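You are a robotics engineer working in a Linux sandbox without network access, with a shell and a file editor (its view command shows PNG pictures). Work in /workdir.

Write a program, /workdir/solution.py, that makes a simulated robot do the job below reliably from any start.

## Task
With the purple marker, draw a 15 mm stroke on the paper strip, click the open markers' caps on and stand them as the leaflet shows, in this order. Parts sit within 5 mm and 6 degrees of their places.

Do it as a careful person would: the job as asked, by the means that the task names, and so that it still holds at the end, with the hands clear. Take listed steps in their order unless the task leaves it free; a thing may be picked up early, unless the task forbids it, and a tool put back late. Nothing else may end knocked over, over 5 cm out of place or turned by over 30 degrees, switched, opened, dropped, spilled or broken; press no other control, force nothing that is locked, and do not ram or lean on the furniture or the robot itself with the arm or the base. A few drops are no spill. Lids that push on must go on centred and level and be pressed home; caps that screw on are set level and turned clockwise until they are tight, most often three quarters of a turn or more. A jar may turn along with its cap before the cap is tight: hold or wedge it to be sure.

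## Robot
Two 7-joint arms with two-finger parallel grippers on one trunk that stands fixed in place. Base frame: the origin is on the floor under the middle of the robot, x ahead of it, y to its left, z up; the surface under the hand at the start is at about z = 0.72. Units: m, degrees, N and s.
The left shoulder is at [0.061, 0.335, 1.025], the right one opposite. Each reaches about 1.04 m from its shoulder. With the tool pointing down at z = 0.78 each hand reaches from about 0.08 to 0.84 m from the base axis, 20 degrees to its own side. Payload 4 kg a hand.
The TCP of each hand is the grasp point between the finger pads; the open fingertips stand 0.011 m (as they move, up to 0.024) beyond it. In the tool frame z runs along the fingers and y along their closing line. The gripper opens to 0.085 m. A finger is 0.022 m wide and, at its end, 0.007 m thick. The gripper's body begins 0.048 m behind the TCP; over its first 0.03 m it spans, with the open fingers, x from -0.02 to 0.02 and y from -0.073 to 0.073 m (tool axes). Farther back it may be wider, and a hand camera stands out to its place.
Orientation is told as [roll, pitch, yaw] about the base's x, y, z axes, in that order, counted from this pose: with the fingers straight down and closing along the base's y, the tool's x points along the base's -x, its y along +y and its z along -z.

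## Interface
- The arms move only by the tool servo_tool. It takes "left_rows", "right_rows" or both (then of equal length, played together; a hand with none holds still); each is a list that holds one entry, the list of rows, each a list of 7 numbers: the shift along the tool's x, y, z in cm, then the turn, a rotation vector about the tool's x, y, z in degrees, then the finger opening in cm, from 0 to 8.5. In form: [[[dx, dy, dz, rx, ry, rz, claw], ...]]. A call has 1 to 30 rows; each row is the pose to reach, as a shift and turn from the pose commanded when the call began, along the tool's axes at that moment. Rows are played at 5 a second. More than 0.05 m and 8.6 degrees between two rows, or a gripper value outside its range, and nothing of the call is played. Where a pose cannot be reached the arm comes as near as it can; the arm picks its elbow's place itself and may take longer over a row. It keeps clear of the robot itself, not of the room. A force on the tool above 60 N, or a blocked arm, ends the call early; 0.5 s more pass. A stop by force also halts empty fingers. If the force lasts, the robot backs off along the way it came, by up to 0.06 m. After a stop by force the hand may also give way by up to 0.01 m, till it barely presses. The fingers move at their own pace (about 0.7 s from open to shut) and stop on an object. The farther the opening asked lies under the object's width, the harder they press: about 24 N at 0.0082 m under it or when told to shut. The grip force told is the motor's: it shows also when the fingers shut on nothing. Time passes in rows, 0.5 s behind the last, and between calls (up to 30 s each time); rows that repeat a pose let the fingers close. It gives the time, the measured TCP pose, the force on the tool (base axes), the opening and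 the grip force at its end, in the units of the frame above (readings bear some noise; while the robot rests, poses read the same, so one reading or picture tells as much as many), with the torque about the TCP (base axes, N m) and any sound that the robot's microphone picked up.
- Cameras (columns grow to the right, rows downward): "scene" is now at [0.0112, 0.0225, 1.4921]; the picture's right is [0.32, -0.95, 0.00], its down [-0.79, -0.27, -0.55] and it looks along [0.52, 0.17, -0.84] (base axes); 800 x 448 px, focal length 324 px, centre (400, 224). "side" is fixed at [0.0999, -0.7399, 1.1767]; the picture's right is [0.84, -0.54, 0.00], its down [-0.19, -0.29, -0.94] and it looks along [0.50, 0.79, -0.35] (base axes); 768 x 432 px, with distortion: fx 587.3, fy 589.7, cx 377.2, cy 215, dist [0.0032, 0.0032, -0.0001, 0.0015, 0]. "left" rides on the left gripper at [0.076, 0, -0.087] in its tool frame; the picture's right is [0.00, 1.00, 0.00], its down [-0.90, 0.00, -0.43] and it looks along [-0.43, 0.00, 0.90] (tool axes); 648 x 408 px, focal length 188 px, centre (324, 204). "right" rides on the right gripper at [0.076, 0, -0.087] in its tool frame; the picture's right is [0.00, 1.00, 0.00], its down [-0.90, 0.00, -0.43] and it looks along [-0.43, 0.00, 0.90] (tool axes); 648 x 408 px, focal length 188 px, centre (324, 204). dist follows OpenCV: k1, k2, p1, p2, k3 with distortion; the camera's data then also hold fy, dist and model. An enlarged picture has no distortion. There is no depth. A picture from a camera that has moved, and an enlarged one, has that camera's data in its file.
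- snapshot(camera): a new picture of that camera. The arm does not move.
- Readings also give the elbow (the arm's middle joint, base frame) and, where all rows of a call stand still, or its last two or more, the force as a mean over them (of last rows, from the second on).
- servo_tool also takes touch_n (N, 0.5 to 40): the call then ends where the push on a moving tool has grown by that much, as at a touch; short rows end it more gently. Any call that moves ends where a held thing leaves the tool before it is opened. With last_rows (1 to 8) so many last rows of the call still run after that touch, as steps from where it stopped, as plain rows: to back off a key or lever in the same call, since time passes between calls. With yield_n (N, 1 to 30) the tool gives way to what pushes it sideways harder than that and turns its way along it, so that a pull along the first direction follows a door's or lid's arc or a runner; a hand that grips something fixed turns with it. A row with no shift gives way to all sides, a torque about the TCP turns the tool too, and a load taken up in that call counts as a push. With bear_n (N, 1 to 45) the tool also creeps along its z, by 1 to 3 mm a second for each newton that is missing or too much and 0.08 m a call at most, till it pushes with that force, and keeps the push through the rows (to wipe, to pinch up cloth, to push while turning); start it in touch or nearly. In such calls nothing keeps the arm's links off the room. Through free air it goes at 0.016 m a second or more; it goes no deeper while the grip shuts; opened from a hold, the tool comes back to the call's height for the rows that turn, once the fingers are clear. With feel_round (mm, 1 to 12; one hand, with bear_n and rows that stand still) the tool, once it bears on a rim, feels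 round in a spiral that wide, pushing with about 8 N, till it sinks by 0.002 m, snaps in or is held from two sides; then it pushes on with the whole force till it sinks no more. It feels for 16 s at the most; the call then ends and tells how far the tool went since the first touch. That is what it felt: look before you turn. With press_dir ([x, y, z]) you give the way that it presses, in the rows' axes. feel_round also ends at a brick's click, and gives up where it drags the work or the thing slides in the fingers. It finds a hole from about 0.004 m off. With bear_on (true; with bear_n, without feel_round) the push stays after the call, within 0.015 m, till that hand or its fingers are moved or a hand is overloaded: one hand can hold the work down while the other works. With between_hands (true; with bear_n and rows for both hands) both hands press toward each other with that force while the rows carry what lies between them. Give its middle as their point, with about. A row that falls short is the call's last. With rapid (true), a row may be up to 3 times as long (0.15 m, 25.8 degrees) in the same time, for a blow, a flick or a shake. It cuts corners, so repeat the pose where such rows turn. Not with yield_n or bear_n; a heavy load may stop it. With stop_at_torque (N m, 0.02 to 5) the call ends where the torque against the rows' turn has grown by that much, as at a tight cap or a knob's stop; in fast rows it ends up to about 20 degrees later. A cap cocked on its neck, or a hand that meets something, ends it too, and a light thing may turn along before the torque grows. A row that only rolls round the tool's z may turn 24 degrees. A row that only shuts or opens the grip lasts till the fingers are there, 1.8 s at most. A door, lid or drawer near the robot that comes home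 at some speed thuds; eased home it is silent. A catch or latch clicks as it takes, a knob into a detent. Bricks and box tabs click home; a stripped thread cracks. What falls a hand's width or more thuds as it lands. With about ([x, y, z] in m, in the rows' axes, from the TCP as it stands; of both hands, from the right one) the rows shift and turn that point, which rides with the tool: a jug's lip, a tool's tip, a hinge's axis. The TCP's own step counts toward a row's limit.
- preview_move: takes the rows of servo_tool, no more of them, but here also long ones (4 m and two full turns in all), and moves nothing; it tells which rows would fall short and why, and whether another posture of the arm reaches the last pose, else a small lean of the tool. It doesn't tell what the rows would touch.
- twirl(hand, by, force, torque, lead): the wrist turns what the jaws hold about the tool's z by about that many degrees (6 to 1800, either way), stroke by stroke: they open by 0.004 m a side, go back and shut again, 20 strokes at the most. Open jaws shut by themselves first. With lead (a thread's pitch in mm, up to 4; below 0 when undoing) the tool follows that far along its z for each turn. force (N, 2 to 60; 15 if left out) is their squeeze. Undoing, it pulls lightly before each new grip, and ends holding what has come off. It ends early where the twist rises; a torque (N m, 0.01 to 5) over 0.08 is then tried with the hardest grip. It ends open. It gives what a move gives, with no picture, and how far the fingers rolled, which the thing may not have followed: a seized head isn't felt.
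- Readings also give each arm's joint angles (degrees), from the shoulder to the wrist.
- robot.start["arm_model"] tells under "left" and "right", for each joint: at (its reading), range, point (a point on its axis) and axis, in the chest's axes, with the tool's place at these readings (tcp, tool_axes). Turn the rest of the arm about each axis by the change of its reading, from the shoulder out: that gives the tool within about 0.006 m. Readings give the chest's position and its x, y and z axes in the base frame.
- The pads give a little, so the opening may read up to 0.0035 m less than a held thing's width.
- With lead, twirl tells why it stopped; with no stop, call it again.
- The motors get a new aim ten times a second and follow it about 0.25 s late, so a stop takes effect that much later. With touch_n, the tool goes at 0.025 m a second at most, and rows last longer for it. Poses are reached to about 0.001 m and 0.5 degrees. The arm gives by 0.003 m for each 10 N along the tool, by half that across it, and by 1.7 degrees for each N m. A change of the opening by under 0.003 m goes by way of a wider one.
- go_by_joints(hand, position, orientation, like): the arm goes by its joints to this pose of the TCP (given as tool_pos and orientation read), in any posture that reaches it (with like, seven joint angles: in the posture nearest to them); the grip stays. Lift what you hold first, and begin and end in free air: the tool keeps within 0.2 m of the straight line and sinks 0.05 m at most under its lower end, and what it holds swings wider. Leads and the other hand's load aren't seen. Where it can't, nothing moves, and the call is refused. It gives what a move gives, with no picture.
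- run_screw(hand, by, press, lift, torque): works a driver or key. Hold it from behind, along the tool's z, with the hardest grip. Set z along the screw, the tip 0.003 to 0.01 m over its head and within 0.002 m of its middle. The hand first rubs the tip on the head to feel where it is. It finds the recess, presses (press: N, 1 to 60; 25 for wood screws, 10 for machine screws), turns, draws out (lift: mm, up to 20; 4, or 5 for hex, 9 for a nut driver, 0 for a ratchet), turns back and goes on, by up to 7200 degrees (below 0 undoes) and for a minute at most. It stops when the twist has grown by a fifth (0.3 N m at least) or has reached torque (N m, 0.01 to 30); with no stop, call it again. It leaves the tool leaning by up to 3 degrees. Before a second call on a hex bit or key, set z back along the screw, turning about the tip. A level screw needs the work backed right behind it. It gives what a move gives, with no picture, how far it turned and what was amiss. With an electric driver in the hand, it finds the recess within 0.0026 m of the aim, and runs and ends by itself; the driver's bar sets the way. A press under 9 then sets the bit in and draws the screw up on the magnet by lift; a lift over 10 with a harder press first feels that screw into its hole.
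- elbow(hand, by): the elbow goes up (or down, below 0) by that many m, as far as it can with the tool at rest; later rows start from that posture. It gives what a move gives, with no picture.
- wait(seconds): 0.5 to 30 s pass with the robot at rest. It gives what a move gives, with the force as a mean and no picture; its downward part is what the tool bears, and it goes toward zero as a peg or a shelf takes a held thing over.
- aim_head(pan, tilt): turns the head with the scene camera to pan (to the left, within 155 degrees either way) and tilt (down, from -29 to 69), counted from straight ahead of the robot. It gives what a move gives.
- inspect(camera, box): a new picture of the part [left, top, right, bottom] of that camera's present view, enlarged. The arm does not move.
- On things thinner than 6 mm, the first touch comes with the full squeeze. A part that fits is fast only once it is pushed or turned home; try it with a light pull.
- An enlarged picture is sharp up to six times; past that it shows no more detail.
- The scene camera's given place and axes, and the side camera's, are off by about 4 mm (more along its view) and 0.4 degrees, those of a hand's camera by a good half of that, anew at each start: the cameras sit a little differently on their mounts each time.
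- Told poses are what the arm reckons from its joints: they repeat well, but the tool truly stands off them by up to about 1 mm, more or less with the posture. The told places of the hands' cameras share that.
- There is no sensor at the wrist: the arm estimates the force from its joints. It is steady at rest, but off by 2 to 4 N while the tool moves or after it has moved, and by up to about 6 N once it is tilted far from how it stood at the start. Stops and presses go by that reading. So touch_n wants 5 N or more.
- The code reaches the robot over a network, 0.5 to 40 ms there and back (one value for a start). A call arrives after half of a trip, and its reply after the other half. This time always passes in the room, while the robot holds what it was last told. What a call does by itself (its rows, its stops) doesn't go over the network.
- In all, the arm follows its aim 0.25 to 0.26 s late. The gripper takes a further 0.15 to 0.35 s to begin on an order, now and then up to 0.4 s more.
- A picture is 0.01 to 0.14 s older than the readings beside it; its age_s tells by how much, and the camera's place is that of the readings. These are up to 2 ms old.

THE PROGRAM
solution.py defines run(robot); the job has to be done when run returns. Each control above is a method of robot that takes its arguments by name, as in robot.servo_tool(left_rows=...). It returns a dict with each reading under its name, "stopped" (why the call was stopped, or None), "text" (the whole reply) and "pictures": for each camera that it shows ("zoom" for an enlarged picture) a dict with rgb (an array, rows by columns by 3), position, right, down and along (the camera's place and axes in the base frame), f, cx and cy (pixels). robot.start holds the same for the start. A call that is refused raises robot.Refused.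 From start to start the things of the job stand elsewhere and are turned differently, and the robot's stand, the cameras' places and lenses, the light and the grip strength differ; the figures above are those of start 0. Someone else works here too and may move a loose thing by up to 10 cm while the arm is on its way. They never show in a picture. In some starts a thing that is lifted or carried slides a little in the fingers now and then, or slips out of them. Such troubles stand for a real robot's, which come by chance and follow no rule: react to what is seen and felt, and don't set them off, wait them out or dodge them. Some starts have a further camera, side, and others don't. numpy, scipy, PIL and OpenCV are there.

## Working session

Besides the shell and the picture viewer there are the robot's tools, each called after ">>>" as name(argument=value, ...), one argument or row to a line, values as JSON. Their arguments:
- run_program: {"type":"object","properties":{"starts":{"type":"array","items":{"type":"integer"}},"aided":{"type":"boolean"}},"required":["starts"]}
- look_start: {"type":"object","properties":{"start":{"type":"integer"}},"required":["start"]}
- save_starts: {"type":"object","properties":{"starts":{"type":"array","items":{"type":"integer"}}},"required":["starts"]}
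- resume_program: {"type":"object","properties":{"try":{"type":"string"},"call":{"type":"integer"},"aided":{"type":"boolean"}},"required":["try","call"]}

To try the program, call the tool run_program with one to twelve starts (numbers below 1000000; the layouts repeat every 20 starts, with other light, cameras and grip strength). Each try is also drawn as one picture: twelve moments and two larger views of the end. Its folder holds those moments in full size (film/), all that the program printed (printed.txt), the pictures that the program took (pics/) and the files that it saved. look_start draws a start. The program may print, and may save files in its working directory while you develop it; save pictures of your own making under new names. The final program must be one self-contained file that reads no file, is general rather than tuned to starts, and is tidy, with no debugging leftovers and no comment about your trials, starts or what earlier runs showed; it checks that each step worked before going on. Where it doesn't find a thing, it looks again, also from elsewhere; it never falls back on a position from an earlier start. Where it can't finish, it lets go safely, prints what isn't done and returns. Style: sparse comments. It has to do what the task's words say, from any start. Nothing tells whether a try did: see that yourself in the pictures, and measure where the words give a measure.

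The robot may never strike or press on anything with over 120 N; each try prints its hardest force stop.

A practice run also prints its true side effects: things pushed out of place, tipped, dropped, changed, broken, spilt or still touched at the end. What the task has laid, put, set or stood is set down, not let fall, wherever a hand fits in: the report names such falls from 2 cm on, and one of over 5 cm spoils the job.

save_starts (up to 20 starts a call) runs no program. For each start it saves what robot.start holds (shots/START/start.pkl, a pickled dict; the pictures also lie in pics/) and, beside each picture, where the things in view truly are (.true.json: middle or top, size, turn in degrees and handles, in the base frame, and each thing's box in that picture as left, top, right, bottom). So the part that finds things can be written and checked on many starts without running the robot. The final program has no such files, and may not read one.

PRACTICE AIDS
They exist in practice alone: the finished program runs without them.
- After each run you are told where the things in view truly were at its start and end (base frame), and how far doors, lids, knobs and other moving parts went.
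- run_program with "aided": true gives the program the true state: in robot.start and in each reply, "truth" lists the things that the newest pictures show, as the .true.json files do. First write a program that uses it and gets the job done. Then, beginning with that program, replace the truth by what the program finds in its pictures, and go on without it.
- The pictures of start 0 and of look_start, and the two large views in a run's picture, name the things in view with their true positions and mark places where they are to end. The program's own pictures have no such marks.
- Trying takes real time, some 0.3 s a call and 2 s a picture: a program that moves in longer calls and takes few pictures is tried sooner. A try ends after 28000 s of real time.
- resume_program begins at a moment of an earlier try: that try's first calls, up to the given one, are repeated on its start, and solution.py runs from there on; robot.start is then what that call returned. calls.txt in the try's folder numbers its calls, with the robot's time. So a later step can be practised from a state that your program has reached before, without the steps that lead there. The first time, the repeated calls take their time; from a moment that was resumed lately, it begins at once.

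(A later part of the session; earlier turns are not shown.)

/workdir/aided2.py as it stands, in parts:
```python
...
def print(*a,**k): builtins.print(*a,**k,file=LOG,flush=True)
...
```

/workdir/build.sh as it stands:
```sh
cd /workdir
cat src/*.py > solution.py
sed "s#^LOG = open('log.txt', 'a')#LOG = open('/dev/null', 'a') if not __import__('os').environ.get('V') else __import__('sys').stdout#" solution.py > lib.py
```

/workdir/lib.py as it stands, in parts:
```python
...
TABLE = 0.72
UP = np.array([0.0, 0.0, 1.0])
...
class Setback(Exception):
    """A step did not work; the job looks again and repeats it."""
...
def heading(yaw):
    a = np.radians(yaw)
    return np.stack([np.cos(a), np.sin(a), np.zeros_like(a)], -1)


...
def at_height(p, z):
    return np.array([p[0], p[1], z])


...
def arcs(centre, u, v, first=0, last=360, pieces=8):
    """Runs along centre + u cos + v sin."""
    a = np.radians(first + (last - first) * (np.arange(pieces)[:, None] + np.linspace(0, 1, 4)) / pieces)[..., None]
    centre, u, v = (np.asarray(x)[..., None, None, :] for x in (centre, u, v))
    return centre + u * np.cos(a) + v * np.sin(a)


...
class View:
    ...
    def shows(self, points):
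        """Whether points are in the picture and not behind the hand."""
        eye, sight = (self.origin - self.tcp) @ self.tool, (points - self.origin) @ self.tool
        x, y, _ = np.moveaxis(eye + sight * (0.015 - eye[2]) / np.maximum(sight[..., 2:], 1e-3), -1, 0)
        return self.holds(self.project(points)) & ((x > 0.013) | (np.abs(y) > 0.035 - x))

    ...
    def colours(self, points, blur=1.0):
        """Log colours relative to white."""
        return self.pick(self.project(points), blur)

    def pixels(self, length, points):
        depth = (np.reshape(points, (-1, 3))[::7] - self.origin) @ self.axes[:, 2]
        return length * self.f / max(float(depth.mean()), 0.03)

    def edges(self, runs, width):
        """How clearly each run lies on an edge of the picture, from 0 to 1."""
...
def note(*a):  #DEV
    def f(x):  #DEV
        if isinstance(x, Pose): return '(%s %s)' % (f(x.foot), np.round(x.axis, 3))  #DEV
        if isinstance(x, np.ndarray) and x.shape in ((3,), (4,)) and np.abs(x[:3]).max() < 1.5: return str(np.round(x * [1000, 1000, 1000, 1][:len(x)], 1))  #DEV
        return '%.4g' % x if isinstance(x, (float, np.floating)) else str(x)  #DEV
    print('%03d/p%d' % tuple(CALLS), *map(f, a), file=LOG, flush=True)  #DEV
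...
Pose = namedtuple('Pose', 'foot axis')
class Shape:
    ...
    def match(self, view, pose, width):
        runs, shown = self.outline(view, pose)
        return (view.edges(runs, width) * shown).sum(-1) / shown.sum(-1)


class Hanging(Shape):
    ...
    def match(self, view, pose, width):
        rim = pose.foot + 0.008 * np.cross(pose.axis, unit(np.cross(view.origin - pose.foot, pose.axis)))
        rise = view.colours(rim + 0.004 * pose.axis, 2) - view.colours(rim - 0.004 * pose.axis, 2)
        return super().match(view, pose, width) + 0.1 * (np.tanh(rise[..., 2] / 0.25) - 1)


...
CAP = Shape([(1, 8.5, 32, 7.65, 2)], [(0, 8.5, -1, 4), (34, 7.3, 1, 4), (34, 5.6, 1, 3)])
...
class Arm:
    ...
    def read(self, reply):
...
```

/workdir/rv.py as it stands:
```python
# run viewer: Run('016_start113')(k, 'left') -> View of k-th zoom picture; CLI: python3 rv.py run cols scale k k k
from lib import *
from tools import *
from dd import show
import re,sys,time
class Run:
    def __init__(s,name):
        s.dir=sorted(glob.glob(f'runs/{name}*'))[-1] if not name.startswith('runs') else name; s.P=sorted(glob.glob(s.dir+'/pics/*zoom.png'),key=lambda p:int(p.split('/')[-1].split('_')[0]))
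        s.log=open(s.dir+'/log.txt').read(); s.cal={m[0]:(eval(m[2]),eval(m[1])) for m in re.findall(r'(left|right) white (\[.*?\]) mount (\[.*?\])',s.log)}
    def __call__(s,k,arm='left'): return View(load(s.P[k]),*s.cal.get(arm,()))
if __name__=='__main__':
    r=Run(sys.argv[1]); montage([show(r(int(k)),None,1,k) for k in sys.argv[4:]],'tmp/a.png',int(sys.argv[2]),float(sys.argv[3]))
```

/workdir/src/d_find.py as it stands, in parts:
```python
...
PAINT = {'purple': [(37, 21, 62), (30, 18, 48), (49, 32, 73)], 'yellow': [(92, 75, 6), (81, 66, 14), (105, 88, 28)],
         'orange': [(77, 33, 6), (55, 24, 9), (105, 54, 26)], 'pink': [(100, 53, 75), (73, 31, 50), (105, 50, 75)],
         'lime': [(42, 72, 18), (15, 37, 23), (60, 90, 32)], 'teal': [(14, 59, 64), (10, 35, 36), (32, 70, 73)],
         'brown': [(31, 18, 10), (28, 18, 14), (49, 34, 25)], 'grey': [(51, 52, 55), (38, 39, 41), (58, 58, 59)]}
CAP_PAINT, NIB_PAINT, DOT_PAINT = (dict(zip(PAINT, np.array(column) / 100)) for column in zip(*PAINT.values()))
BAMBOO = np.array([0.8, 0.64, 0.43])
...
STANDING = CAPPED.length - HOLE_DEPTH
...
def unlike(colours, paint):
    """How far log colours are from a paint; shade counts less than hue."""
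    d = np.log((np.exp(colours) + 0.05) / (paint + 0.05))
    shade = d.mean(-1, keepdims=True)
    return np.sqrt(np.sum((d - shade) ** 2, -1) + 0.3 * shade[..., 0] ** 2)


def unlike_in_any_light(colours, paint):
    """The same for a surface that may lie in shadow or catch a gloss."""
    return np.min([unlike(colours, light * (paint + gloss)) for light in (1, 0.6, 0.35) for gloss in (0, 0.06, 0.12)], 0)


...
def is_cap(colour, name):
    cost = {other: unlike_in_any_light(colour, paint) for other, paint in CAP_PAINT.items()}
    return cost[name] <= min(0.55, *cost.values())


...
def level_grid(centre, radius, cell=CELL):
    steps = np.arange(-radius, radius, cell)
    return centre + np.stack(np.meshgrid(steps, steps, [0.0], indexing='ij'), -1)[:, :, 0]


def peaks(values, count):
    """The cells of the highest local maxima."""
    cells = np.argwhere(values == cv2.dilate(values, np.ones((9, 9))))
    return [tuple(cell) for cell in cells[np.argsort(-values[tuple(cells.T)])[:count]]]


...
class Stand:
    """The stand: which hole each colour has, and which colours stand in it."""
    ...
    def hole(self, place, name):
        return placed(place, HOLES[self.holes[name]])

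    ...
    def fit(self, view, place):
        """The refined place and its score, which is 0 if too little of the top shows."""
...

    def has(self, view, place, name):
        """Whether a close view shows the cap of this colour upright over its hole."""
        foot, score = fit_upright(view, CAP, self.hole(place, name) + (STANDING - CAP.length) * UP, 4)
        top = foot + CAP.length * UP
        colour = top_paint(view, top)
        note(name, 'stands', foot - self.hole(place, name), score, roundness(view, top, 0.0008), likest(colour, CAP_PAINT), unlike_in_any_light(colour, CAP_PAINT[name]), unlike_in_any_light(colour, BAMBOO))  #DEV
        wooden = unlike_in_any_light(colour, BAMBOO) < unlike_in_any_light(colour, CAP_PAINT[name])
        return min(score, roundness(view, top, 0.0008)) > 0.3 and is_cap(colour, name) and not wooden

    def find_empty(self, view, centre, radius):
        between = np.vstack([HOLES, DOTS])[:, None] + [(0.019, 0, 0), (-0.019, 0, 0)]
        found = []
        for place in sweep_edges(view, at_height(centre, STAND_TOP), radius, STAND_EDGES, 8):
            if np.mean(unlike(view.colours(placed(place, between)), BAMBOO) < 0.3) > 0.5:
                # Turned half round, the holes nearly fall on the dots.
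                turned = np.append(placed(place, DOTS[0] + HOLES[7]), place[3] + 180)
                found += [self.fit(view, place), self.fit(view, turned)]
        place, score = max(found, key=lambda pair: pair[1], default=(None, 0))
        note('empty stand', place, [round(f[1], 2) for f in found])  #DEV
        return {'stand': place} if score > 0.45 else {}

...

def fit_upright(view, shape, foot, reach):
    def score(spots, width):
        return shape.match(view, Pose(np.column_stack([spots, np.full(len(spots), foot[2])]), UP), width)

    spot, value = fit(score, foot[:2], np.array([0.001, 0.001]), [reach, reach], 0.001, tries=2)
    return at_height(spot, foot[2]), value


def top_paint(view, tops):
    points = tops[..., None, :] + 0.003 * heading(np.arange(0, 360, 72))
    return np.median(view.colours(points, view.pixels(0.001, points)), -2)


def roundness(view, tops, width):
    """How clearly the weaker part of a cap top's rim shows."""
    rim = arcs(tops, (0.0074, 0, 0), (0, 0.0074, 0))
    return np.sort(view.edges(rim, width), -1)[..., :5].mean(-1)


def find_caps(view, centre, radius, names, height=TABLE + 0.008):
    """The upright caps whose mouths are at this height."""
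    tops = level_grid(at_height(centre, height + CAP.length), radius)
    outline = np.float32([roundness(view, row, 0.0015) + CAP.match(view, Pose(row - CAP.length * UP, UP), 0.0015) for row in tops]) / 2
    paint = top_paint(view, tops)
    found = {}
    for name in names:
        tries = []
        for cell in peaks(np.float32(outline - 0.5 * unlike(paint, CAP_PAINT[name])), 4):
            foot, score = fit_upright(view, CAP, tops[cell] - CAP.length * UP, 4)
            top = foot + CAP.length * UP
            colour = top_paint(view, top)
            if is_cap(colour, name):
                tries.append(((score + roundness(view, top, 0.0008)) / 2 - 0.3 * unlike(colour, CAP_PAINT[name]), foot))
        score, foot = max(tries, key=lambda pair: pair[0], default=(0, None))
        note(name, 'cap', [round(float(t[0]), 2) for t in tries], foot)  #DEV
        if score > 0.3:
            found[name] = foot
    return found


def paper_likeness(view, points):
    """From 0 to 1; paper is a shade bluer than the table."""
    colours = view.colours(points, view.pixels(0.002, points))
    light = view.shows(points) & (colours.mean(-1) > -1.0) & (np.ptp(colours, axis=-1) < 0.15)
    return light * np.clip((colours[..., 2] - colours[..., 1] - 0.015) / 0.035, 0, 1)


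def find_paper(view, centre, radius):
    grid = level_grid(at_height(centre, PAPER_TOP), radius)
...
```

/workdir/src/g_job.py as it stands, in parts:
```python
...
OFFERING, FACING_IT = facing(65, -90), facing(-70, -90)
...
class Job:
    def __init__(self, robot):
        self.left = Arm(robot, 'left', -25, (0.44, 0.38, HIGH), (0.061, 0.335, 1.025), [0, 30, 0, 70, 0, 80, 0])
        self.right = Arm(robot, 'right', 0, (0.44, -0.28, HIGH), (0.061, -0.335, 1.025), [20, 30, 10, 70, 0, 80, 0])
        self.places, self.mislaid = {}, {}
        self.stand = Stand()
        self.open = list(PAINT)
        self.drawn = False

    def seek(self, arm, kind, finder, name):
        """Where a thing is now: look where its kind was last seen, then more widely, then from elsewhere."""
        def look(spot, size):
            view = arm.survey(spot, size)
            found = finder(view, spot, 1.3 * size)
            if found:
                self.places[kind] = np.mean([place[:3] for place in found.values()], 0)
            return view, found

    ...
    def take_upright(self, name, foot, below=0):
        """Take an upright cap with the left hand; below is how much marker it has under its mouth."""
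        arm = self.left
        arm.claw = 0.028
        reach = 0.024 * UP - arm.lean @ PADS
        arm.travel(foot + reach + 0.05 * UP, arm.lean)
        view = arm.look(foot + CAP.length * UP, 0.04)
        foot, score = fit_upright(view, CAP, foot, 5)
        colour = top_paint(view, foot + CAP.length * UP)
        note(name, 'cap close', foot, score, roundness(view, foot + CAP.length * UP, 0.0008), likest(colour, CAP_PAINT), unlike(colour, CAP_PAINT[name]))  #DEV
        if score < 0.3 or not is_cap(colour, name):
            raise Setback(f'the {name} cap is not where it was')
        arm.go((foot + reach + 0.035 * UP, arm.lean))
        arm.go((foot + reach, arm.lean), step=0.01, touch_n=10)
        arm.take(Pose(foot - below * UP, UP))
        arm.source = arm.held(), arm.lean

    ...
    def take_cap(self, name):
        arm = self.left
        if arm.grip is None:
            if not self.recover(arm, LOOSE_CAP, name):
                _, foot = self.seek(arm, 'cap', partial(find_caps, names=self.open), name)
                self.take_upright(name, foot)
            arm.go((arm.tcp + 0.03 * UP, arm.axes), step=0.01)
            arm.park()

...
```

```bash
cd /workdir && python3 - <<'E'
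p='src/d_find.py'; s=open(p).read()
old=s[s.index("    def has(self, view, place, name):"):s.index("    def find_empty")]
new='''    def has(self, view, place, name):
        """Whether a close view shows the cap of this colour upright over its hole."""
        foot, clearness, colour = fit_cap(view, self.hole(place, name) + (STANDING - CAP.length) * UP, name)
        note(name, 'stands', foot - self.hole(place, name), clearness, unlike_in_any_light(colour, CAP_PAINT[name]), unlike_in_any_light(colour, BAMBOO))  #DEV
        return clearness > 0.32 and unlike_in_any_light(colour, CAP_PAINT[name]) < unlike_in_any_light(colour, BAMBOO)

'''
s=s.replace(old,new)
old=s[s.index("def fit_upright("):s.index("def paper_likeness")]
new='''def top_paint(view, tops):
    points = tops[..., None, :] + 0.003 * heading(np.arange(0, 360, 72))
    return np.median(view.colours(points, view.pixels(0.001, points)), -2)


def roundness(view, tops, width):
    """How clearly the weaker part of a cap top's rim shows."""
    rim = arcs(tops, (0.0074, 0, 0), (0, 0.0074, 0))
    return np.sort(view.edges(rim, width), -1)[..., :5].mean(-1)


def fit_cap(view, foot, name):
    """An upright cap's refined foot, its clearness (0 unless its top is evenly of that paint) and its colour."""
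    def score(spots, width):
        return CAP.match(view, Pose(np.column_stack([spots, np.full(len(spots), foot[2])]), UP), width)

    spot, value = fit(score, foot[:2], np.array([0.001, 0.001]), [5, 5], 0.001, tries=2)
    top = at_height(spot, foot[2] + CAP.length)
    colour, points = top_paint(view, top), top + np.multiply.outer([0.002, 0.0045], heading(np.arange(0, 360, 45)))
    even = view.colours(points, view.pixels(0.0008, points)).mean(-1).std() < 0.13
    note('   uneven', view.colours(points, view.pixels(0.0008, points)).mean(-1).std()) if view.f > 900 else None  #DEV
    return top - CAP.length * UP, (value + roundness(view, top, 0.0008)) / 2 * (even and is_cap(colour, name)), colour


def find_caps(view, centre, radius, names, height=TABLE + 0.008, avoid=()):
    """The upright caps whose mouths are at this height; those near the centre are preferred, those near avoid less so."""
    tops = level_grid(at_height(centre, height + CAP.length), radius)
    outline = np.float32([roundness(view, row, 0.0015) + CAP.match(view, Pose(row - CAP.length * UP, UP), 0.0015) for row in tops]) / 2
    paint = top_paint(view, tops)
    found = {}
    for name in names:
        tries = []
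        for cell in peaks(np.float32(outline - 0.5 * unlike(paint, CAP_PAINT[name])), 5):
            foot, clearness, colour = fit_cap(view, tops[cell] - CAP.length * UP, name)
            merit = clearness - 0.3 * unlike(colour, CAP_PAINT[name])
            if merit > 0.28:
                doubts = sum(np.linalg.norm(foot - spot) < 0.012 for spot in avoid)
                tries.append((merit - 0.3 * np.linalg.norm((foot - centre)[:2]) - 0.2 * doubts, foot))
        if tries:
            found[name] = max(tries, key=lambda pair: pair[0])[1]
        note(name, 'cap', [round(float(t[0]), 2) for t in tries], found.get(name))  #DEV
    return found


'''
s=s.replace(old,new); open(p,'w').write(s)

p='src/g_job.py'; s=open(p).read()
old=s[s.index("        view = arm.look(foot + CAP.length * UP, 0.04)"):s.index("            raise Setback(f'the {name} cap is not where it was')")]
new='''        foot, clearness, _ = fit_cap(arm.look(foot + CAP.length * UP, 0.04), foot, name)
        note(name, 'cap close', foot, clearness)  #DEV
        if clearness < 0.32:
'''
s=s.replace(old,new)
s=s.replace('''                _, foot = self.seek(arm, 'cap', partial(find_caps, names=self.open), name)
                self.take_upright(name, foot)
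''','''                _, foot = self.seek(arm, 'cap', partial(find_caps, names=self.open, avoid=self.tried), name)
                self.tried.append(foot)
                self.take_upright(name, foot)
''')
s=s.replace("self.places, self.mislaid = {}, {}","self.places, self.mislaid, self.tried = {}, {}, []")
open(p,'w').write(s)
E
grep -n fit_upright src/*.py; sh build.sh; cat > t36.py <<'E'
from rv import *
from multiprocessing import Pool
def one(d):
    r=Run(d); out=[]; names=list(PAINT); st=Stand(); st.holes=eval(re.search(r'dots (\{.*?\})',r.log)[1])
    for i,name in enumerate(names):
        m=re.search(r'/p(\d+) %s cap close \[(.*?)\]'%name,r.log)
        if not m: continue
        true=np.array([float(x) for x in m[2].split()])/1000
        f,c,_=fit_cap(r(int(m[1])),true+[.002,-.002,0],name)
        k=max(int(k) for k in re.findall(r'/p(\d+) %s cap \['%name,r.log) if int(k)<int(m[1]))
        view=r(k); F=find_caps(view,view.tcp+0.11*heading(-25),0.117,names[i:])
        place=np.array([float(x) for x in re.findall(r'%s hole \[(.*?)\]'%name,r.log)[-1].split()])/[1000,1000,1000,1]
        v=r(int(re.search(r'/p(\d+) %s stands'%name,r.log)[1]))
        out.append('%s %.2f/%.1f/%.1f/%d/%s%.2f'%(name[:2],c,1000*np.linalg.norm(f-true),1000*np.linalg.norm(F.get(name,0)-true),8-i-len(F),'' if st.has(v,place,name) else 'NO',fit_cap(v,st.hole(place,name)+(STANDING-CAP.length)*UP,name)[1]))
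    return d[-3:]+' '+' '.join(out)
with Pool(2) as p: print(*p.map(one,['runs/018_start200','runs/018_start202','runs/018_start206']+sorted(glob.glob('runs/021*'))),sep='\n')
E
time python3 t36.py
```

```text
200 pu 0.58/0.0/0.2/0/0.59 ye 0.70/0.0/0.4/0/0.64 or 0.62/0.0/0.4/0/0.63 pi 0.59/0.1/0.5/0/0.55 li 0.60/0.0/0.7/0/0.58 te 0.62/0.0/1.3/0/0.67 br 0.54/0.0/1.0/0/0.61 gr 0.47/0.0/0.4/0/0.54
202 pu 0.58/0.0/1.2/0/0.60 ye 0.69/0.0/1.5/0/0.67 or 0.63/0.0/1.3/0/0.63 pi 0.60/0.0/1.0/0/0.56 li 0.60/0.1/1.1/0/0.57 te 0.62/0.0/1.1/0/0.67 br 0.54/0.0/0.9/0/0.62 gr 0.49/0.0/0.9/0/0.54
206 pu 0.56/0.0/1.7/0/0.62 ye 0.67/0.0/0.8/0/0.66 or 0.61/0.0/1.4/0/0.69 pi 0.57/0.1/0.6/0/0.51 li 0.58/0.1/1.5/0/0.55 te 0.62/0.0/0.8/0/0.64 br 0.51/0.0/1.7/0/0.62 gr 0.48/0.0/1.3/0/0.46
210 pu 0.54/0.1/1.2/0/0.54 ye 0.67/0.1/2.0/0/0.64 or 0.60/0.0/2.5/0/0.58 pi 0.57/0.5/2.0/0/0.46 li 0.57/0.1/1.6/0/0.56 te 0.60/0.0/0.5/0/0.63 br 0.52/0.1/1.2/0/0.61 gr 0.43/0.0/1.9/0/0.40
211 pu 0.54/0.1/0.6/1/0.52 ye 0.65/0.0/1.1/0/0.64 or 0.59/0.0/1.0/0/0.59 pi 0.55/0.0/0.2/0/0.51 li 0.57/0.0/1.2/0/0.57 te 0.57/0.1/1.2/0/0.62 br 0.48/0.1/1.5/0/0.53 gr 0.44/0.0/1.2/0/0.45
212 pu 0.58/0.0/1.6/0/0.59 ye 0.69/0.1/1.2/0/0.69 or 0.63/0.1/0.9/0/0.67 pi 0.58/0.1/1.0/0/0.55 li 0.61/0.0/1.2/0/0.57 te 0.62/0.0/1.2/0/0.65 br 0.52/0.0/1.8/0/0.56 gr 0.46/0.1/1.4/0/0.49
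213 pu 0.59/0.0/0.7/0/0.60 ye 0.70/0.1/1.1/0/0.68 or 0.63/0.0/0.8/0/0.65 pi 0.58/0.3/0.6/0/0.57 li 0.61/0.0/1.3/0/0.63 te 0.62/0.1/1.8/0/0.68 br 0.54/0.0/1.1/0/0.58 gr 0.34/0.9/0.5/0/0.55
214 pu 0.56/0.0/1.6/0/0.60 ye 0.68/0.1/0.8/0/0.67 or 0.61/0.0/0.9/0/0.66 pi 0.57/0.1/0.7/0/0.60 li 0.61/0.3/0.4/0/0.55 te 0.59/0.0/0.7/0/0.65 br 0.52/0.0/0.7/0/0.54 gr 0.47/0.0/0.7/0/0.52
215 pu 0.57/0.1/0.9/0/0.60 ye 0.70/0.0/0.3/0/0.70 or 0.64/0.0/1.4/0/0.64 pi 0.60/0.0/0.5/0/0.58 li 0.61/0.4/0.6/0/0.62 te 0.63/0.4/1.3/0/0.68 br 0.52/0.0/0.9/0/0.57 gr 0.51/0.1/1.2/0/0.54
216 pu 0.55/0.1/2.5/0/0.58 ye 0.68/0.2/2.4/0/0.65 or 0.60/0.0/3.2/0/0.64 pi 0.58/0.0/1.6/0/0.57 li 0.58/0.0/2.8/0/0.54 te 0.60/0.0/2.5/0/0.66 br 0.50/0.1/2.7/0/0.55 gr 0.41/0.4/2.4/0/0.49
217 pu 0.58/0.0/0.5/0/0.59 ye 0.69/0.0/1.2/0/0.64 or 0.62/0.0/1.1/0/0.64 pi 0.60/0.1/1.1/0/0.49 li 0.60/0.0/1.4/0/0.61 te 0.61/0.0/0.2/0/0.69 br 0.52/0.1/1.1/0/0.64 gr 0.48/0.0/1.1/0/0.49
218 pu 0.58/0.0/1.1/0/0.63 ye 0.68/0.0/0.6/0/0.68 or 0.62/0.0/0.8/0/0.66 pi 0.59/0.0/1.2/0/0.57 li 0.60/0.0/0.4/0/0.57 te 0.63/0.0/0.7/0/0.67 br 0.53/0.0/0.9/0/0.57 gr 0.50/1.8/1.6/0/0.50
219 pu 0.55/0.0/2.0/0/0.54 ye 0.67/0.1/1.0/0/0.63 or 0.60/0.0/2.1/0/0.59 pi 0.55/0.4/0.8/0/0.48 li 0.58/0.0/1.5/0/0.51 te 0.61/0.0/2.0/0/0.63 br 0.50/0.1/1.5/0/0.59 gr 0.49/0.1/1.0/0/0.48
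real	1m23.759s
user	2m29.766s
sys	0m3.008s
```

```bash
cd /workdir && sed -i 's/if clearness < 0.32:/if clearness < 0.27:/' src/g_job.py && sed -i 's/return clearness > 0.32 and/return clearness > 0.3 and/' src/d_find.py && sh build.sh && python3 -c "import lib"
python3 -c "
import random; random.seed(5); print([random.randrange(3000,49000)*20+k for k in range(10)])"
```

```text
[876440, 394801, 529922, 964983, 914624, 754725, 98006, 670307, 386428, 910629]
```

>>> run_program(
  starts=[876440,394801,529922,964983,914624,754725,98006,670307,386428,910629],
)

```text
start 876440: the program ran to its end; ended at 727 s after 425 calls; force stops 0; side effects: none; picture: runs/026_start876440/film.png
truly, at the start (base frame, m): purple marker middle [0.485, -0.075, 0.738], turned -94.0 degrees; paper strip middle [0.625, 0.072, 0.724], its own corners [[0.476, 0.118, 0.722], [0.477, 0.024, 0.736], [0.774, 0.028, 0.733], [0.773, 0.123, 0.721]], 100% lying open; bamboo stand middle [0.54, 0.195, 0.743], turned -87.0 degrees; yellow marker middle [0.479, -0.168, 0.738], turned -94.0 degrees; orange marker middle [0.488, -0.013, 0.738], turned -93.0 degrees; pink marker middle [0.475, -0.23, 0.738], turned -94.0 degrees; lime marker middle [0.481, -0.137, 0.738], turned -94.0 degrees; teal marker middle [0.487, -0.044, 0.738], turned -94.0 degrees; brown marker middle [0.477, -0.197, 0.738], turned -94.0 degrees; grey marker middle [0.483, -0.106, 0.738], turned -93.0 degrees; yellow marker cap middle [0.516, 0.467, 0.745], turned -94.0 degrees; orange marker cap middle [0.558, 0.423, 0.745], turned -94.0 degrees; pink marker cap middle [0.521, 0.551, 0.745], turned -94.0 degrees; purple marker cap middle [0.563, 0.507, 0.745], turned -94.0 degrees; lime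 marker cap middle [0.514, 0.426, 0.745], turned -94.0 degrees; teal marker cap middle [0.565, 0.549, 0.745], turned -94.0 degrees
truly, at the end (base frame, m): purple marker middle [0.572, 0.133, 0.794], turned 31.0 degrees; paper strip middle [0.625, 0.072, 0.724], its own corners [[0.476, 0.118, 0.722], [0.478, 0.024, 0.736], [0.775, 0.028, 0.733], [0.773, 0.123, 0.721]], 100% lying open; bamboo stand middle [0.54, 0.195, 0.743], turned -87.0 degrees; yellow marker middle [0.567, 0.259, 0.794], turned 32.0 degrees; orange marker middle [0.569, 0.218, 0.794], turned -13.0 degrees; pink marker middle [0.571, 0.175, 0.794], turned 7.0 degrees; lime marker middle [0.521, 0.257, 0.794], turned 8.0 degrees; teal marker middle [0.523, 0.216, 0.794], turned 10.0 degrees; brown marker middle [0.525, 0.174, 0.794], turned -34.0 degrees; grey marker middle [0.526, 0.131, 0.794], turned -13.0 degrees; yellow marker cap middle [0.567, 0.259, 0.849], turned -93.0 degrees; orange marker cap middle [0.569, 0.218, 0.849], turned -94.0 degrees; pink marker cap middle [0.571, 0.175, 0.849], turned -94.0 degrees; purple marker cap middle [0.572, 0.133, 0.849], turned -95.0 degrees; lime marker cap middle [0.521, 0.257, 0.849], turned -94.0 degrees; teal marker cap middle [0.523, 0.216, 0.849], turned -93.0 degrees
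All done.

start 394801: the program ran to its end; ended at 741 s after 440 calls; force stops 0; side effects: none; picture: runs/026_start394801/film.png
truly, at the start (base frame, m): purple marker middle [0.566, -0.268, 0.738], turned -94.0 degrees; paper strip middle [0.725, -0.128, 0.724], its own corners [[0.576, -0.082, 0.722], [0.578, -0.175, 0.739], [0.869, -0.168, 0.747], [0.872, -0.077, 0.727]], 100% lying open; bamboo stand middle [0.624, 0.001, 0.743], turned 99.0 degrees; yellow marker middle [0.558, -0.361, 0.738], turned -94.0 degrees; orange marker middle [0.57, -0.206, 0.738], turned -94.0 degrees; pink marker middle [0.553, -0.423, 0.738], turned -95.0 degrees; lime marker middle [0.561, -0.33, 0.738], turned -95.0 degrees; teal marker middle [0.568, -0.237, 0.738], turned -95.0 degrees; brown marker middle [0.556, -0.39, 0.738], turned -94.0 degrees; grey marker middle [0.563, -0.299, 0.738], turned -94.0 degrees; yellow marker cap middle [0.606, 0.274, 0.745], turned -94.0 degrees; orange marker cap middle [0.647, 0.228, 0.745], turned -94.0 degrees; pink marker cap middle [0.613, 0.357, 0.745], turned -94.0 degrees; purple marker cap middle [0.653, 0.312, 0.745], turned -94.0 degrees; lime marker cap middle [0.603, 0.232, 0.745], turned -94.0 degrees; teal marker cap middle [0.657, 0.354, 0.745], turned -94.0 degrees
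truly, at the end (base frame, m): purple marker middle [0.585, 0.059, 0.794], turned 31.0 degrees; paper strip middle [0.725, -0.128, 0.727], its own corners [[0.576, -0.083, 0.722], [0.579, -0.177, 0.735], [0.869, -0.176, 0.723], [0.872, -0.079, 0.723]], 100% lying open; bamboo stand middle [0.624, 0.001, 0.743], turned 99.0 degrees; yellow marker middle [0.605, -0.065, 0.794], turned 31.0 degrees; orange marker middle [0.598, -0.025, 0.794], turned -19.0 degrees; pink marker middle [0.592, 0.018, 0.794], turned 8.0 degrees; lime marker middle [0.65, -0.058, 0.794], turned 6.0 degrees; teal marker middle [0.644, -0.017, 0.794], turned 8.0 degrees; brown marker middle [0.637, 0.025, 0.794], turned -37.0 degrees; grey marker middle [0.631, 0.065, 0.794], turned -17.0 degrees; yellow marker cap middle [0.605, -0.065, 0.849], turned -96.0 degrees; orange marker cap middle [0.598, -0.025, 0.849], turned -97.0 degrees; pink marker cap middle [0.592, 0.018, 0.849], turned -94.0 degrees; purple marker cap middle [0.585, 0.059, 0.849], turned -95.0 degrees; lime marker cap middle [0.65, -0.058, 0.849], turned -97.0 degrees; teal marker cap middle [0.644, -0.017, 0.849], turned -94.0 degrees
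All done.

start 529922: the program ran to its end; ended at 733 s after 423 calls; force stops 0; side effects: none; picture: runs/026_start529922/film.png
truly, at the start (base frame, m): purple marker middle [0.528, -0.128, 0.738], turned -94.0 degrees; paper strip middle [0.676, 0.077, 0.724], its own corners [[0.53, 0.13, 0.722], [0.526, 0.036, 0.735], [0.822, 0.029, 0.746], [0.826, 0.12, 0.72]], 100% lying open; bamboo stand middle [0.615, 0.212, 0.743], turned 173.0 degrees; yellow marker middle [0.522, -0.221, 0.738], turned -94.0 degrees; orange marker middle [0.532, -0.066, 0.738], turned -94.0 degrees; pink marker middle [0.518, -0.283, 0.738], turned -94.0 degrees; lime marker middle [0.524, -0.19, 0.738], turned -94.0 degrees; teal marker middle [0.53, -0.097, 0.738], turned -94.0 degrees; brown marker middle [0.52, -0.25, 0.738], turned -94.0 degrees; grey marker middle [0.526, -0.159, 0.738], turned -94.0 degrees; yellow marker cap middle [0.562, 0.414, 0.745], turned -94.0 degrees; orange marker cap middle [0.603, 0.369, 0.745], turned -94.0 degrees; pink marker cap middle [0.568, 0.498, 0.745], turned -94.0 degrees; purple marker cap middle [0.609, 0.453, 0.745], turned -94.0 degrees; lime marker cap middle [0.559, 0.372, 0.745], turned -94.0 degrees; teal marker cap middle [0.612, 0.495, 0.745], turned -94.0 degrees
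truly, at the end (base frame, m): purple marker middle [0.549, 0.191, 0.794], turned 32.0 degrees; paper strip middle [0.677, 0.079, 0.724], its own corners [[0.532, 0.136, 0.722], [0.526, 0.042, 0.735], [0.822, 0.026, 0.744], [0.828, 0.117, 0.72]], 100% lying open; bamboo stand middle [0.615, 0.212, 0.743], turned 173.0 degrees; yellow marker middle [0.674, 0.176, 0.794], turned 30.0 degrees; orange marker middle [0.632, 0.181, 0.794], turned -14.0 degrees; pink marker middle [0.59, 0.186, 0.794], turned 9.0 degrees; lime marker middle [0.679, 0.221, 0.794], turned 7.0 degrees; teal marker middle [0.638, 0.226, 0.794], turned 10.0 degrees; brown marker middle [0.597, 0.232, 0.794], turned -36.0 degrees; grey marker middle [0.555, 0.237, 0.794], turned -16.0 degrees; yellow marker cap middle [0.674, 0.176, 0.85], turned -94.0 degrees; orange marker cap middle [0.632, 0.181, 0.85], turned -95.0 degrees; pink marker cap middle [0.59, 0.186, 0.849], turned -96.0 degrees; purple marker cap middle [0.549, 0.191, 0.849], turned -94.0 degrees; lime marker cap middle [0.679, 0.221, 0.85], turned -97.0 degrees; teal marker cap middle [0.638, 0.226, 0.85], turned -94.0 degrees
All done.

start 964983: the program ran to its end; ended at 722 s after 425 calls; force stops 0; side effects: none; picture: runs/026_start964983/film.png
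truly, at the start (base frame, m): purple marker middle [0.539, -0.126, 0.738], turned -89.0 degrees; paper strip middle [0.676, 0.023, 0.726], its own corners [[0.526, 0.066, 0.723], [0.529, -0.026, 0.744], [0.826, -0.02, 0.734], [0.822, 0.075, 0.72]], 100% lying open; bamboo stand middle [0.656, 0.123, 0.745], turned -52.0 degrees; yellow marker middle [0.54, -0.219, 0.738], turned -89.0 degrees; orange marker middle [0.539, -0.064, 0.738], turned -89.0 degrees; pink marker middle [0.541, -0.281, 0.738], turned -89.0 degrees; lime marker middle [0.54, -0.188, 0.738], turned -89.0 degrees; teal marker middle [0.539, -0.095, 0.738], turned -89.0 degrees; brown marker middle [0.541, -0.248, 0.738], turned -89.0 degrees; grey marker middle [0.54, -0.157, 0.738], turned -89.0 degrees; yellow marker cap middle [0.532, 0.417, 0.745], turned -89.0 degrees; orange marker cap middle [0.577, 0.376, 0.745], turned -89.0 degrees; pink marker cap middle [0.531, 0.501, 0.745], turned -89.0 degrees; purple marker cap middle [0.576, 0.46, 0.745], turned -89.0 degrees; lime marker cap middle [0.533, 0.375, 0.745], turned -89.0 degrees; teal marker cap middle [0.575, 0.502, 0.745], turned -89.0 degrees
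truly, at the end (base frame, m): purple marker middle [0.717, 0.093, 0.796], turned 32.0 degrees; paper strip middle [0.677, 0.022, 0.726], its own corners [[0.527, 0.066, 0.723], [0.53, -0.027, 0.745], [0.827, -0.02, 0.733], [0.823, 0.075, 0.721]], 100% lying open; bamboo stand middle [0.656, 0.123, 0.745], turned -52.0 degrees; yellow marker middle [0.64, 0.192, 0.794], turned 34.0 degrees; orange marker middle [0.665, 0.159, 0.795], turned -16.0 degrees; pink marker middle [0.691, 0.126, 0.796], turned 9.0 degrees; lime marker middle [0.603, 0.164, 0.794], turned 11.0 degrees; teal marker middle [0.629, 0.131, 0.795], turned 10.0 degrees; brown marker middle [0.655, 0.098, 0.796], turned -37.0 degrees; grey marker middle [0.68, 0.064, 0.796], turned -12.0 degrees; yellow marker cap middle [0.64, 0.193, 0.849], turned -88.0 degrees; orange marker cap middle [0.665, 0.16, 0.85], turned -89.0 degrees; pink marker cap middle [0.69, 0.127, 0.851], turned -89.0 degrees; purple marker cap middle [0.716, 0.094, 0.852], turned -89.0 degrees; lime marker cap middle [0.603, 0.165, 0.85], turned -87.0 degrees; teal marker cap middle [0.629, 0.132, 0.85], turned -88.0 degrees
a move of the right arm was refused: it found no way there; nothing moved; looking again
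All done.

start 914624: the program ran to its end; ended at 707 s after 419 calls; force stops 0; side effects: none; picture: runs/026_start914624/film.png
truly, at the start (base frame, m): purple marker middle [0.512, -0.195, 0.738], turned -93.0 degrees; paper strip middle [0.675, -0.027, 0.724], its own corners [[0.526, 0.019, 0.72], [0.527, -0.074, 0.738], [0.824, -0.072, 0.733], [0.823, 0.023, 0.72]], 100% lying open; bamboo stand middle [0.635, 0.141, 0.745], turned 50.0 degrees; yellow marker middle [0.508, -0.288, 0.738], turned -93.0 degrees; orange marker middle [0.515, -0.133, 0.738], turned -93.0 degrees; pink marker middle [0.505, -0.35, 0.738], turned -93.0 degrees; lime marker middle [0.51, -0.257, 0.738], turned -93.0 degrees; teal marker middle [0.514, -0.164, 0.738], turned -93.0 degrees; brown marker middle [0.507, -0.317, 0.738], turned -93.0 degrees; grey marker middle [0.511, -0.226, 0.738], turned -93.0 degrees; yellow marker cap middle [0.535, 0.348, 0.745], turned -93.0 degrees; orange marker cap middle [0.577, 0.304, 0.745], turned -93.0 degrees; pink marker cap middle [0.539, 0.432, 0.745], turned -93.0 degrees; purple marker cap middle [0.581, 0.388, 0.745], turned -93.0 degrees; lime marker cap middle [0.534, 0.306, 0.745], turned -93.0 degrees; teal marker cap middle [0.583, 0.43, 0.745], turned -93.0 degrees
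truly, at the end (base frame, m): purple marker middle [0.652, 0.208, 0.796], turned 32.0 degrees; paper strip middle [0.675, -0.028, 0.724], its own corners [[0.526, 0.018, 0.72], [0.527, -0.075, 0.738], [0.824, -0.073, 0.733], [0.823, 0.022, 0.72]], 100% lying open; bamboo stand middle [0.635, 0.141, 0.745], turned 50.0 degrees; yellow marker middle [0.571, 0.112, 0.794], turned 31.0 degrees; orange marker middle [0.598, 0.143, 0.795], turned -16.0 degrees; pink marker middle [0.625, 0.176, 0.795], turned 9.0 degrees; lime marker middle [0.606, 0.082, 0.795], turned 9.0 degrees; teal marker middle [0.633, 0.113, 0.795], turned 8.0 degrees; brown marker middle [0.659, 0.146, 0.796], turned -37.0 degrees; grey marker middle [0.687, 0.178, 0.796], turned -16.0 degrees; yellow marker cap middle [0.57, 0.111, 0.849], turned -93.0 degrees; orange marker cap middle [0.597, 0.143, 0.85], turned -93.0 degrees; pink marker cap middle [0.624, 0.176, 0.851], turned -92.0 degrees; purple marker cap middle [0.651, 0.207, 0.851], turned -93.0 degrees; lime marker cap middle [0.605, 0.082, 0.85], turned -93.0 degrees; teal marker cap middle [0.632, 0.113, 0.85], turned -93.0 degrees
All done.

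start 754725: the program ran to its end; ended at 710 s after 424 calls; force stops 0; side effects: none; picture: runs/026_start754725/film.png
truly, at the start (base frame, m): purple marker middle [0.508, -0.132, 0.738], turned -92.0 degrees; paper strip middle [0.675, 0.023, 0.724], its own corners [[0.526, 0.069, 0.72], [0.527, -0.024, 0.738], [0.824, -0.022, 0.733], [0.823, 0.073, 0.72]], 100% lying open; bamboo stand middle [0.561, 0.176, 0.743], turned 109.0 degrees; yellow marker middle [0.505, -0.225, 0.738], turned -92.0 degrees; orange marker middle [0.511, -0.07, 0.738], turned -92.0 degrees; pink marker middle [0.502, -0.287, 0.738], turned -92.0 degrees; lime marker middle [0.506, -0.194, 0.738], turned -92.0 degrees; teal marker middle [0.51, -0.101, 0.738], turned -92.0 degrees; brown marker middle [0.503, -0.254, 0.738], turned -92.0 degrees; grey marker middle [0.507, -0.163, 0.738], turned -92.0 degrees; yellow marker cap middle [0.529, 0.411, 0.745], turned -92.0 degrees; orange marker cap middle [0.571, 0.367, 0.745], turned -92.0 degrees; pink marker cap middle [0.532, 0.495, 0.745], turned -92.0 degrees; purple marker cap middle [0.574, 0.451, 0.745], turned -92.0 degrees; lime marker cap middle [0.527, 0.369, 0.745], turned -92.0 degrees; teal marker cap middle [0.576, 0.493, 0.745], turned -92.0 degrees
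truly, at the end (base frame, m): purple marker middle [0.513, 0.226, 0.794], turned 35.0 degrees; paper strip middle [0.676, 0.022, 0.724], its own corners [[0.527, 0.068, 0.72], [0.528, -0.025, 0.738], [0.825, -0.023, 0.733], [0.824, 0.071, 0.72]], 100% lying open; bamboo stand middle [0.561, 0.176, 0.743], turned 109.0 degrees; yellow marker middle [0.555, 0.108, 0.794], turned 30.0 degrees; orange marker middle [0.54, 0.146, 0.794], turned -12.0 degrees; pink marker middle [0.527, 0.186, 0.794], turned 9.0 degrees; lime marker middle [0.597, 0.122, 0.794], turned 11.0 degrees; teal marker middle [0.584, 0.162, 0.794], turned 8.0 degrees; brown marker middle [0.57, 0.201, 0.794], turned -36.0 degrees; grey marker middle [0.556, 0.24, 0.794], turned -15.0 degrees; yellow marker cap middle [0.555, 0.108, 0.849], turned -92.0 degrees; orange marker cap middle [0.54, 0.146, 0.849], turned -92.0 degrees; pink marker cap middle [0.527, 0.186, 0.849], turned -92.0 degrees; purple marker cap middle [0.513, 0.226, 0.849], turned -92.0 degrees; lime marker cap middle [0.597, 0.122, 0.849], turned -93.0 degrees; teal marker cap middle [0.584, 0.162, 0.849], turned -93.0 degrees
All done.

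start 98006: the program ran to its end; ended at 714 s after 424 calls; force stops 0; side effects: none; picture: runs/026_start98006/film.png
truly, at the start (base frame, m): purple marker middle [0.529, -0.279, 0.738], turned -90.0 degrees; paper strip middle [0.675, -0.078, 0.728], its own corners [[0.526, -0.034, 0.724], [0.536, -0.114, 0.769], [0.824, -0.12, 0.742], [0.821, -0.026, 0.724]], 96% lying open; bamboo stand middle [0.628, -0.004, 0.743], turned 104.0 degrees; yellow marker middle [0.528, -0.372, 0.738], turned -90.0 degrees; orange marker middle [0.529, -0.217, 0.738], turned -90.0 degrees; pink marker middle [0.528, -0.434, 0.738], turned -90.0 degrees; lime marker middle [0.529, -0.341, 0.738], turned -90.0 degrees; teal marker middle [0.529, -0.248, 0.738], turned -90.0 degrees; brown marker middle [0.528, -0.402, 0.738], turned -90.0 degrees; grey marker middle [0.529, -0.31, 0.738], turned -90.0 degrees; yellow marker cap middle [0.529, 0.264, 0.745], turned -90.0 degrees; orange marker cap middle [0.573, 0.222, 0.745], turned -90.0 degrees; pink marker cap middle [0.53, 0.348, 0.745], turned -90.0 degrees; purple marker cap middle [0.573, 0.306, 0.745], turned -90.0 degrees; lime marker cap middle [0.529, 0.222, 0.745], turned -90.0 degrees; teal marker cap middle [0.574, 0.348, 0.745], turned -90.0 degrees
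truly, at the end (base frame, m): purple marker middle [0.585, 0.051, 0.794], turned 33.0 degrees; paper strip middle [0.655, -0.1, 0.726], its own corners [[0.516, -0.032, 0.721], [0.518, -0.112, 0.765], [0.788, -0.175, 0.734], [0.808, -0.083, 0.72]], 94% lying open; bamboo stand middle [0.632, -0.001, 0.743], turned 107.0 degrees; yellow marker middle [0.623, -0.069, 0.794], turned 32.0 degrees; orange marker middle [0.61, -0.029, 0.794], turned -16.0 degrees; pink marker middle [0.598, 0.011, 0.794], turned 11.0 degrees; lime marker middle [0.667, -0.055, 0.794], turned 9.0 degrees; teal marker middle [0.654, -0.015, 0.794], turned 10.0 degrees; brown marker middle [0.641, 0.025, 0.794], turned -35.0 degrees; grey marker middle [0.628, 0.065, 0.794], turned -12.0 degrees; yellow marker cap middle [0.623, -0.07, 0.849], turned -90.0 degrees; orange marker cap middle [0.609, -0.03, 0.849], turned -89.0 degrees; pink marker cap middle [0.597, 0.011, 0.849], turned -86.0 degrees; purple marker cap middle [0.584, 0.051, 0.849], turned -88.0 degrees; lime marker cap middle [0.666, -0.055, 0.85], turned -90.0 degrees; teal marker cap middle [0.653, -0.015, 0.85], turned -89.0 degrees
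All done.

start 670307: the program ran to its end; ended at 737 s after 422 calls; force stops 0; side effects: none; picture: runs/026_start670307/film.png
truly, at the start (base frame, m): purple marker middle [0.572, -0.124, 0.738], turned -86.0 degrees; paper strip middle [0.675, 0.023, 0.724], its own corners [[0.526, 0.069, 0.72], [0.527, -0.024, 0.738], [0.824, -0.022, 0.733], [0.823, 0.073, 0.72]], 100% lying open; bamboo stand middle [0.629, 0.192, 0.745], turned -174.0 degrees; yellow marker middle [0.578, -0.217, 0.738], turned -86.0 degrees; orange marker middle [0.568, -0.062, 0.738], turned -86.0 degrees; pink marker middle [0.582, -0.279, 0.738], turned -86.0 degrees; lime marker middle [0.576, -0.186, 0.738], turned -86.0 degrees; teal marker middle [0.57, -0.093, 0.738], turned -86.0 degrees; brown marker middle [0.58, -0.246, 0.738], turned -86.0 degrees; grey marker middle [0.574, -0.155, 0.738], turned -86.0 degrees; yellow marker cap middle [0.537, 0.418, 0.745], turned -86.0 degrees; orange marker cap middle [0.583, 0.379, 0.745], turned -86.0 degrees; pink marker cap middle [0.532, 0.502, 0.745], turned -86.0 degrees; purple marker cap middle [0.578, 0.463, 0.745], turned -86.0 degrees; lime marker cap middle [0.539, 0.376, 0.745], turned -86.0 degrees; teal marker cap middle [0.576, 0.505, 0.745], turned -86.0 degrees
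truly, at the end (base frame, m): purple marker middle [0.569, 0.156, 0.794], turned 31.0 degrees; paper strip middle [0.675, 0.022, 0.724], its own corners [[0.526, 0.068, 0.72], [0.527, -0.025, 0.738], [0.824, -0.024, 0.733], [0.823, 0.071, 0.72]], 100% lying open; bamboo stand middle [0.629, 0.192, 0.745], turned -174.0 degrees; yellow marker middle [0.694, 0.17, 0.796], turned 34.0 degrees; orange marker middle [0.652, 0.165, 0.796], turned -14.0 degrees; pink marker middle [0.61, 0.16, 0.795], turned 9.0 degrees; lime marker middle [0.688, 0.216, 0.796], turned 9.0 degrees; teal marker middle [0.647, 0.211, 0.796], turned 8.0 degrees; brown marker middle [0.605, 0.206, 0.795], turned -35.0 degrees; grey marker middle [0.563, 0.201, 0.794], turned -14.0 degrees; yellow marker cap middle [0.693, 0.17, 0.852], turned -86.0 degrees; orange marker cap middle [0.651, 0.165, 0.851], turned -81.0 degrees; pink marker cap middle [0.609, 0.16, 0.85], turned -85.0 degrees; purple marker cap middle [0.568, 0.156, 0.849], turned -86.0 degrees; lime marker cap middle [0.687, 0.216, 0.852], turned -86.0 degrees; teal marker cap middle [0.646, 0.211, 0.851], turned -86.0 degrees
All done.

start 386428: the program ran to its end; ended at 709 s after 412 calls; force stops 0; side effects: none; picture: runs/026_start386428/film.png
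truly, at the start (base frame, m): purple marker middle [0.442, -0.237, 0.738], turned -90.0 degrees; paper strip middle [0.575, -0.077, 0.724], its own corners [[0.426, -0.032, 0.722], [0.427, -0.126, 0.735], [0.724, -0.122, 0.732], [0.723, -0.027, 0.721]], 100% lying open; bamboo stand middle [0.467, 0.002, 0.743], turned -137.0 degrees; yellow marker middle [0.442, -0.33, 0.738], turned -90.0 degrees; orange marker middle [0.443, -0.175, 0.738], turned -90.0 degrees; pink marker middle [0.442, -0.392, 0.738], turned -90.0 degrees; lime marker middle [0.442, -0.299, 0.738], turned -90.0 degrees; teal marker middle [0.443, -0.206, 0.738], turned -90.0 degrees; brown marker middle [0.442, -0.359, 0.738], turned -90.0 degrees; grey marker middle [0.442, -0.268, 0.738], turned -90.0 degrees; yellow marker cap middle [0.444, 0.306, 0.745], turned -90.0 degrees; orange marker cap middle [0.487, 0.264, 0.745], turned -90.0 degrees; pink marker cap middle [0.444, 0.39, 0.745], turned -90.0 degrees; purple marker cap middle [0.488, 0.348, 0.745], turned -90.0 degrees; lime marker cap middle [0.443, 0.264, 0.745], turned -90.0 degrees; teal marker cap middle [0.488, 0.39, 0.745], turned -90.0 degrees
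truly, at the end (base frame, m): purple marker middle [0.441, -0.062, 0.794], turned 32.0 degrees; paper strip middle [0.575, -0.077, 0.724], its own corners [[0.426, -0.032, 0.722], [0.428, -0.127, 0.733], [0.724, -0.122, 0.732], [0.723, -0.027, 0.721]], 100% lying open; bamboo stand middle [0.467, 0.002, 0.743], turned -137.0 degrees; yellow marker middle [0.533, 0.025, 0.794], turned 31.0 degrees; orange marker middle [0.502, -0.005, 0.794], turned -15.0 degrees; pink marker middle [0.472, -0.033, 0.794], turned 8.0 degrees; lime marker middle [0.501, 0.058, 0.794], turned 10.0 degrees; teal marker middle [0.471, 0.029, 0.794], turned 10.0 degrees; brown marker middle [0.44, 0.001, 0.794], turned -14.0 degrees; grey marker middle [0.409, -0.029, 0.794], turned -15.0 degrees; yellow marker cap middle [0.533, 0.025, 0.849], turned -90.0 degrees; orange marker cap middle [0.502, -0.005, 0.849], turned -88.0 degrees; pink marker cap middle [0.472, -0.033, 0.849], turned -90.0 degrees; purple marker cap middle [0.441, -0.062, 0.849], turned -89.0 degrees; lime marker cap middle [0.501, 0.058, 0.849], turned -88.0 degrees; teal marker cap middle [0.471, 0.029, 0.849], turned -89.0 degrees
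All done.

start 910629: the program ran to its end; ended at 733 s after 419 calls; force stops 0; side effects: none; picture: runs/026_start910629/film.png
truly, at the start (base frame, m): purple marker middle [0.593, -0.213, 0.738], turned -91.0 degrees; paper strip middle [0.715, -0.023, 0.724], its own corners [[0.569, 0.031, 0.722], [0.565, -0.063, 0.735], [0.861, -0.067, 0.75], [0.866, 0.02, 0.72]], 100% lying open; bamboo stand middle [0.691, 0.163, 0.745], turned -9.0 degrees; yellow marker middle [0.591, -0.306, 0.738], turned -91.0 degrees; orange marker middle [0.594, -0.151, 0.738], turned -91.0 degrees; pink marker middle [0.59, -0.368, 0.738], turned -91.0 degrees; lime marker middle [0.592, -0.275, 0.738], turned -91.0 degrees; teal marker middle [0.594, -0.182, 0.738], turned -91.0 degrees; brown marker middle [0.591, -0.335, 0.738], turned -91.0 degrees; grey marker middle [0.593, -0.244, 0.738], turned -91.0 degrees; yellow marker cap middle [0.601, 0.331, 0.745], turned -91.0 degrees; orange marker cap middle [0.645, 0.288, 0.745], turned -91.0 degrees; pink marker cap middle [0.603, 0.415, 0.745], turned -91.0 degrees; purple marker cap middle [0.646, 0.372, 0.745], turned -91.0 degrees; lime marker cap middle [0.601, 0.289, 0.745], turned -91.0 degrees; teal marker cap middle [0.647, 0.414, 0.745], turned -91.0 degrees
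truly, at the end (base frame, m): purple marker middle [0.757, 0.182, 0.796], turned 32.0 degrees; paper strip middle [0.715, -0.022, 0.724], its own corners [[0.568, 0.031, 0.722], [0.564, -0.063, 0.735], [0.86, -0.067, 0.749], [0.865, 0.02, 0.72]], 100% lying open; bamboo stand middle [0.691, 0.163, 0.745], turned -9.0 degrees; yellow marker middle [0.633, 0.203, 0.794], turned 34.0 degrees; orange marker middle [0.674, 0.196, 0.795], turned -14.0 degrees; pink marker middle [0.716, 0.19, 0.795], turned 9.0 degrees; lime marker middle [0.626, 0.157, 0.794], turned 9.0 degrees; teal marker middle [0.667, 0.151, 0.795], turned 8.0 degrees; brown marker middle [0.709, 0.143, 0.796], turned -37.0 degrees; grey marker middle [0.75, 0.137, 0.796], turned -14.0 degrees; yellow marker cap middle [0.632, 0.203, 0.849], turned -91.0 degrees; orange marker cap middle [0.673, 0.197, 0.85], turned -90.0 degrees; pink marker cap middle [0.715, 0.19, 0.851], turned -90.0 degrees; purple marker cap middle [0.756, 0.183, 0.851], turned -91.0 degrees; lime marker cap middle [0.625, 0.158, 0.85], turned -90.0 degrees; teal marker cap middle [0.666, 0.151, 0.85], turned -91.0 degrees
All done.
```

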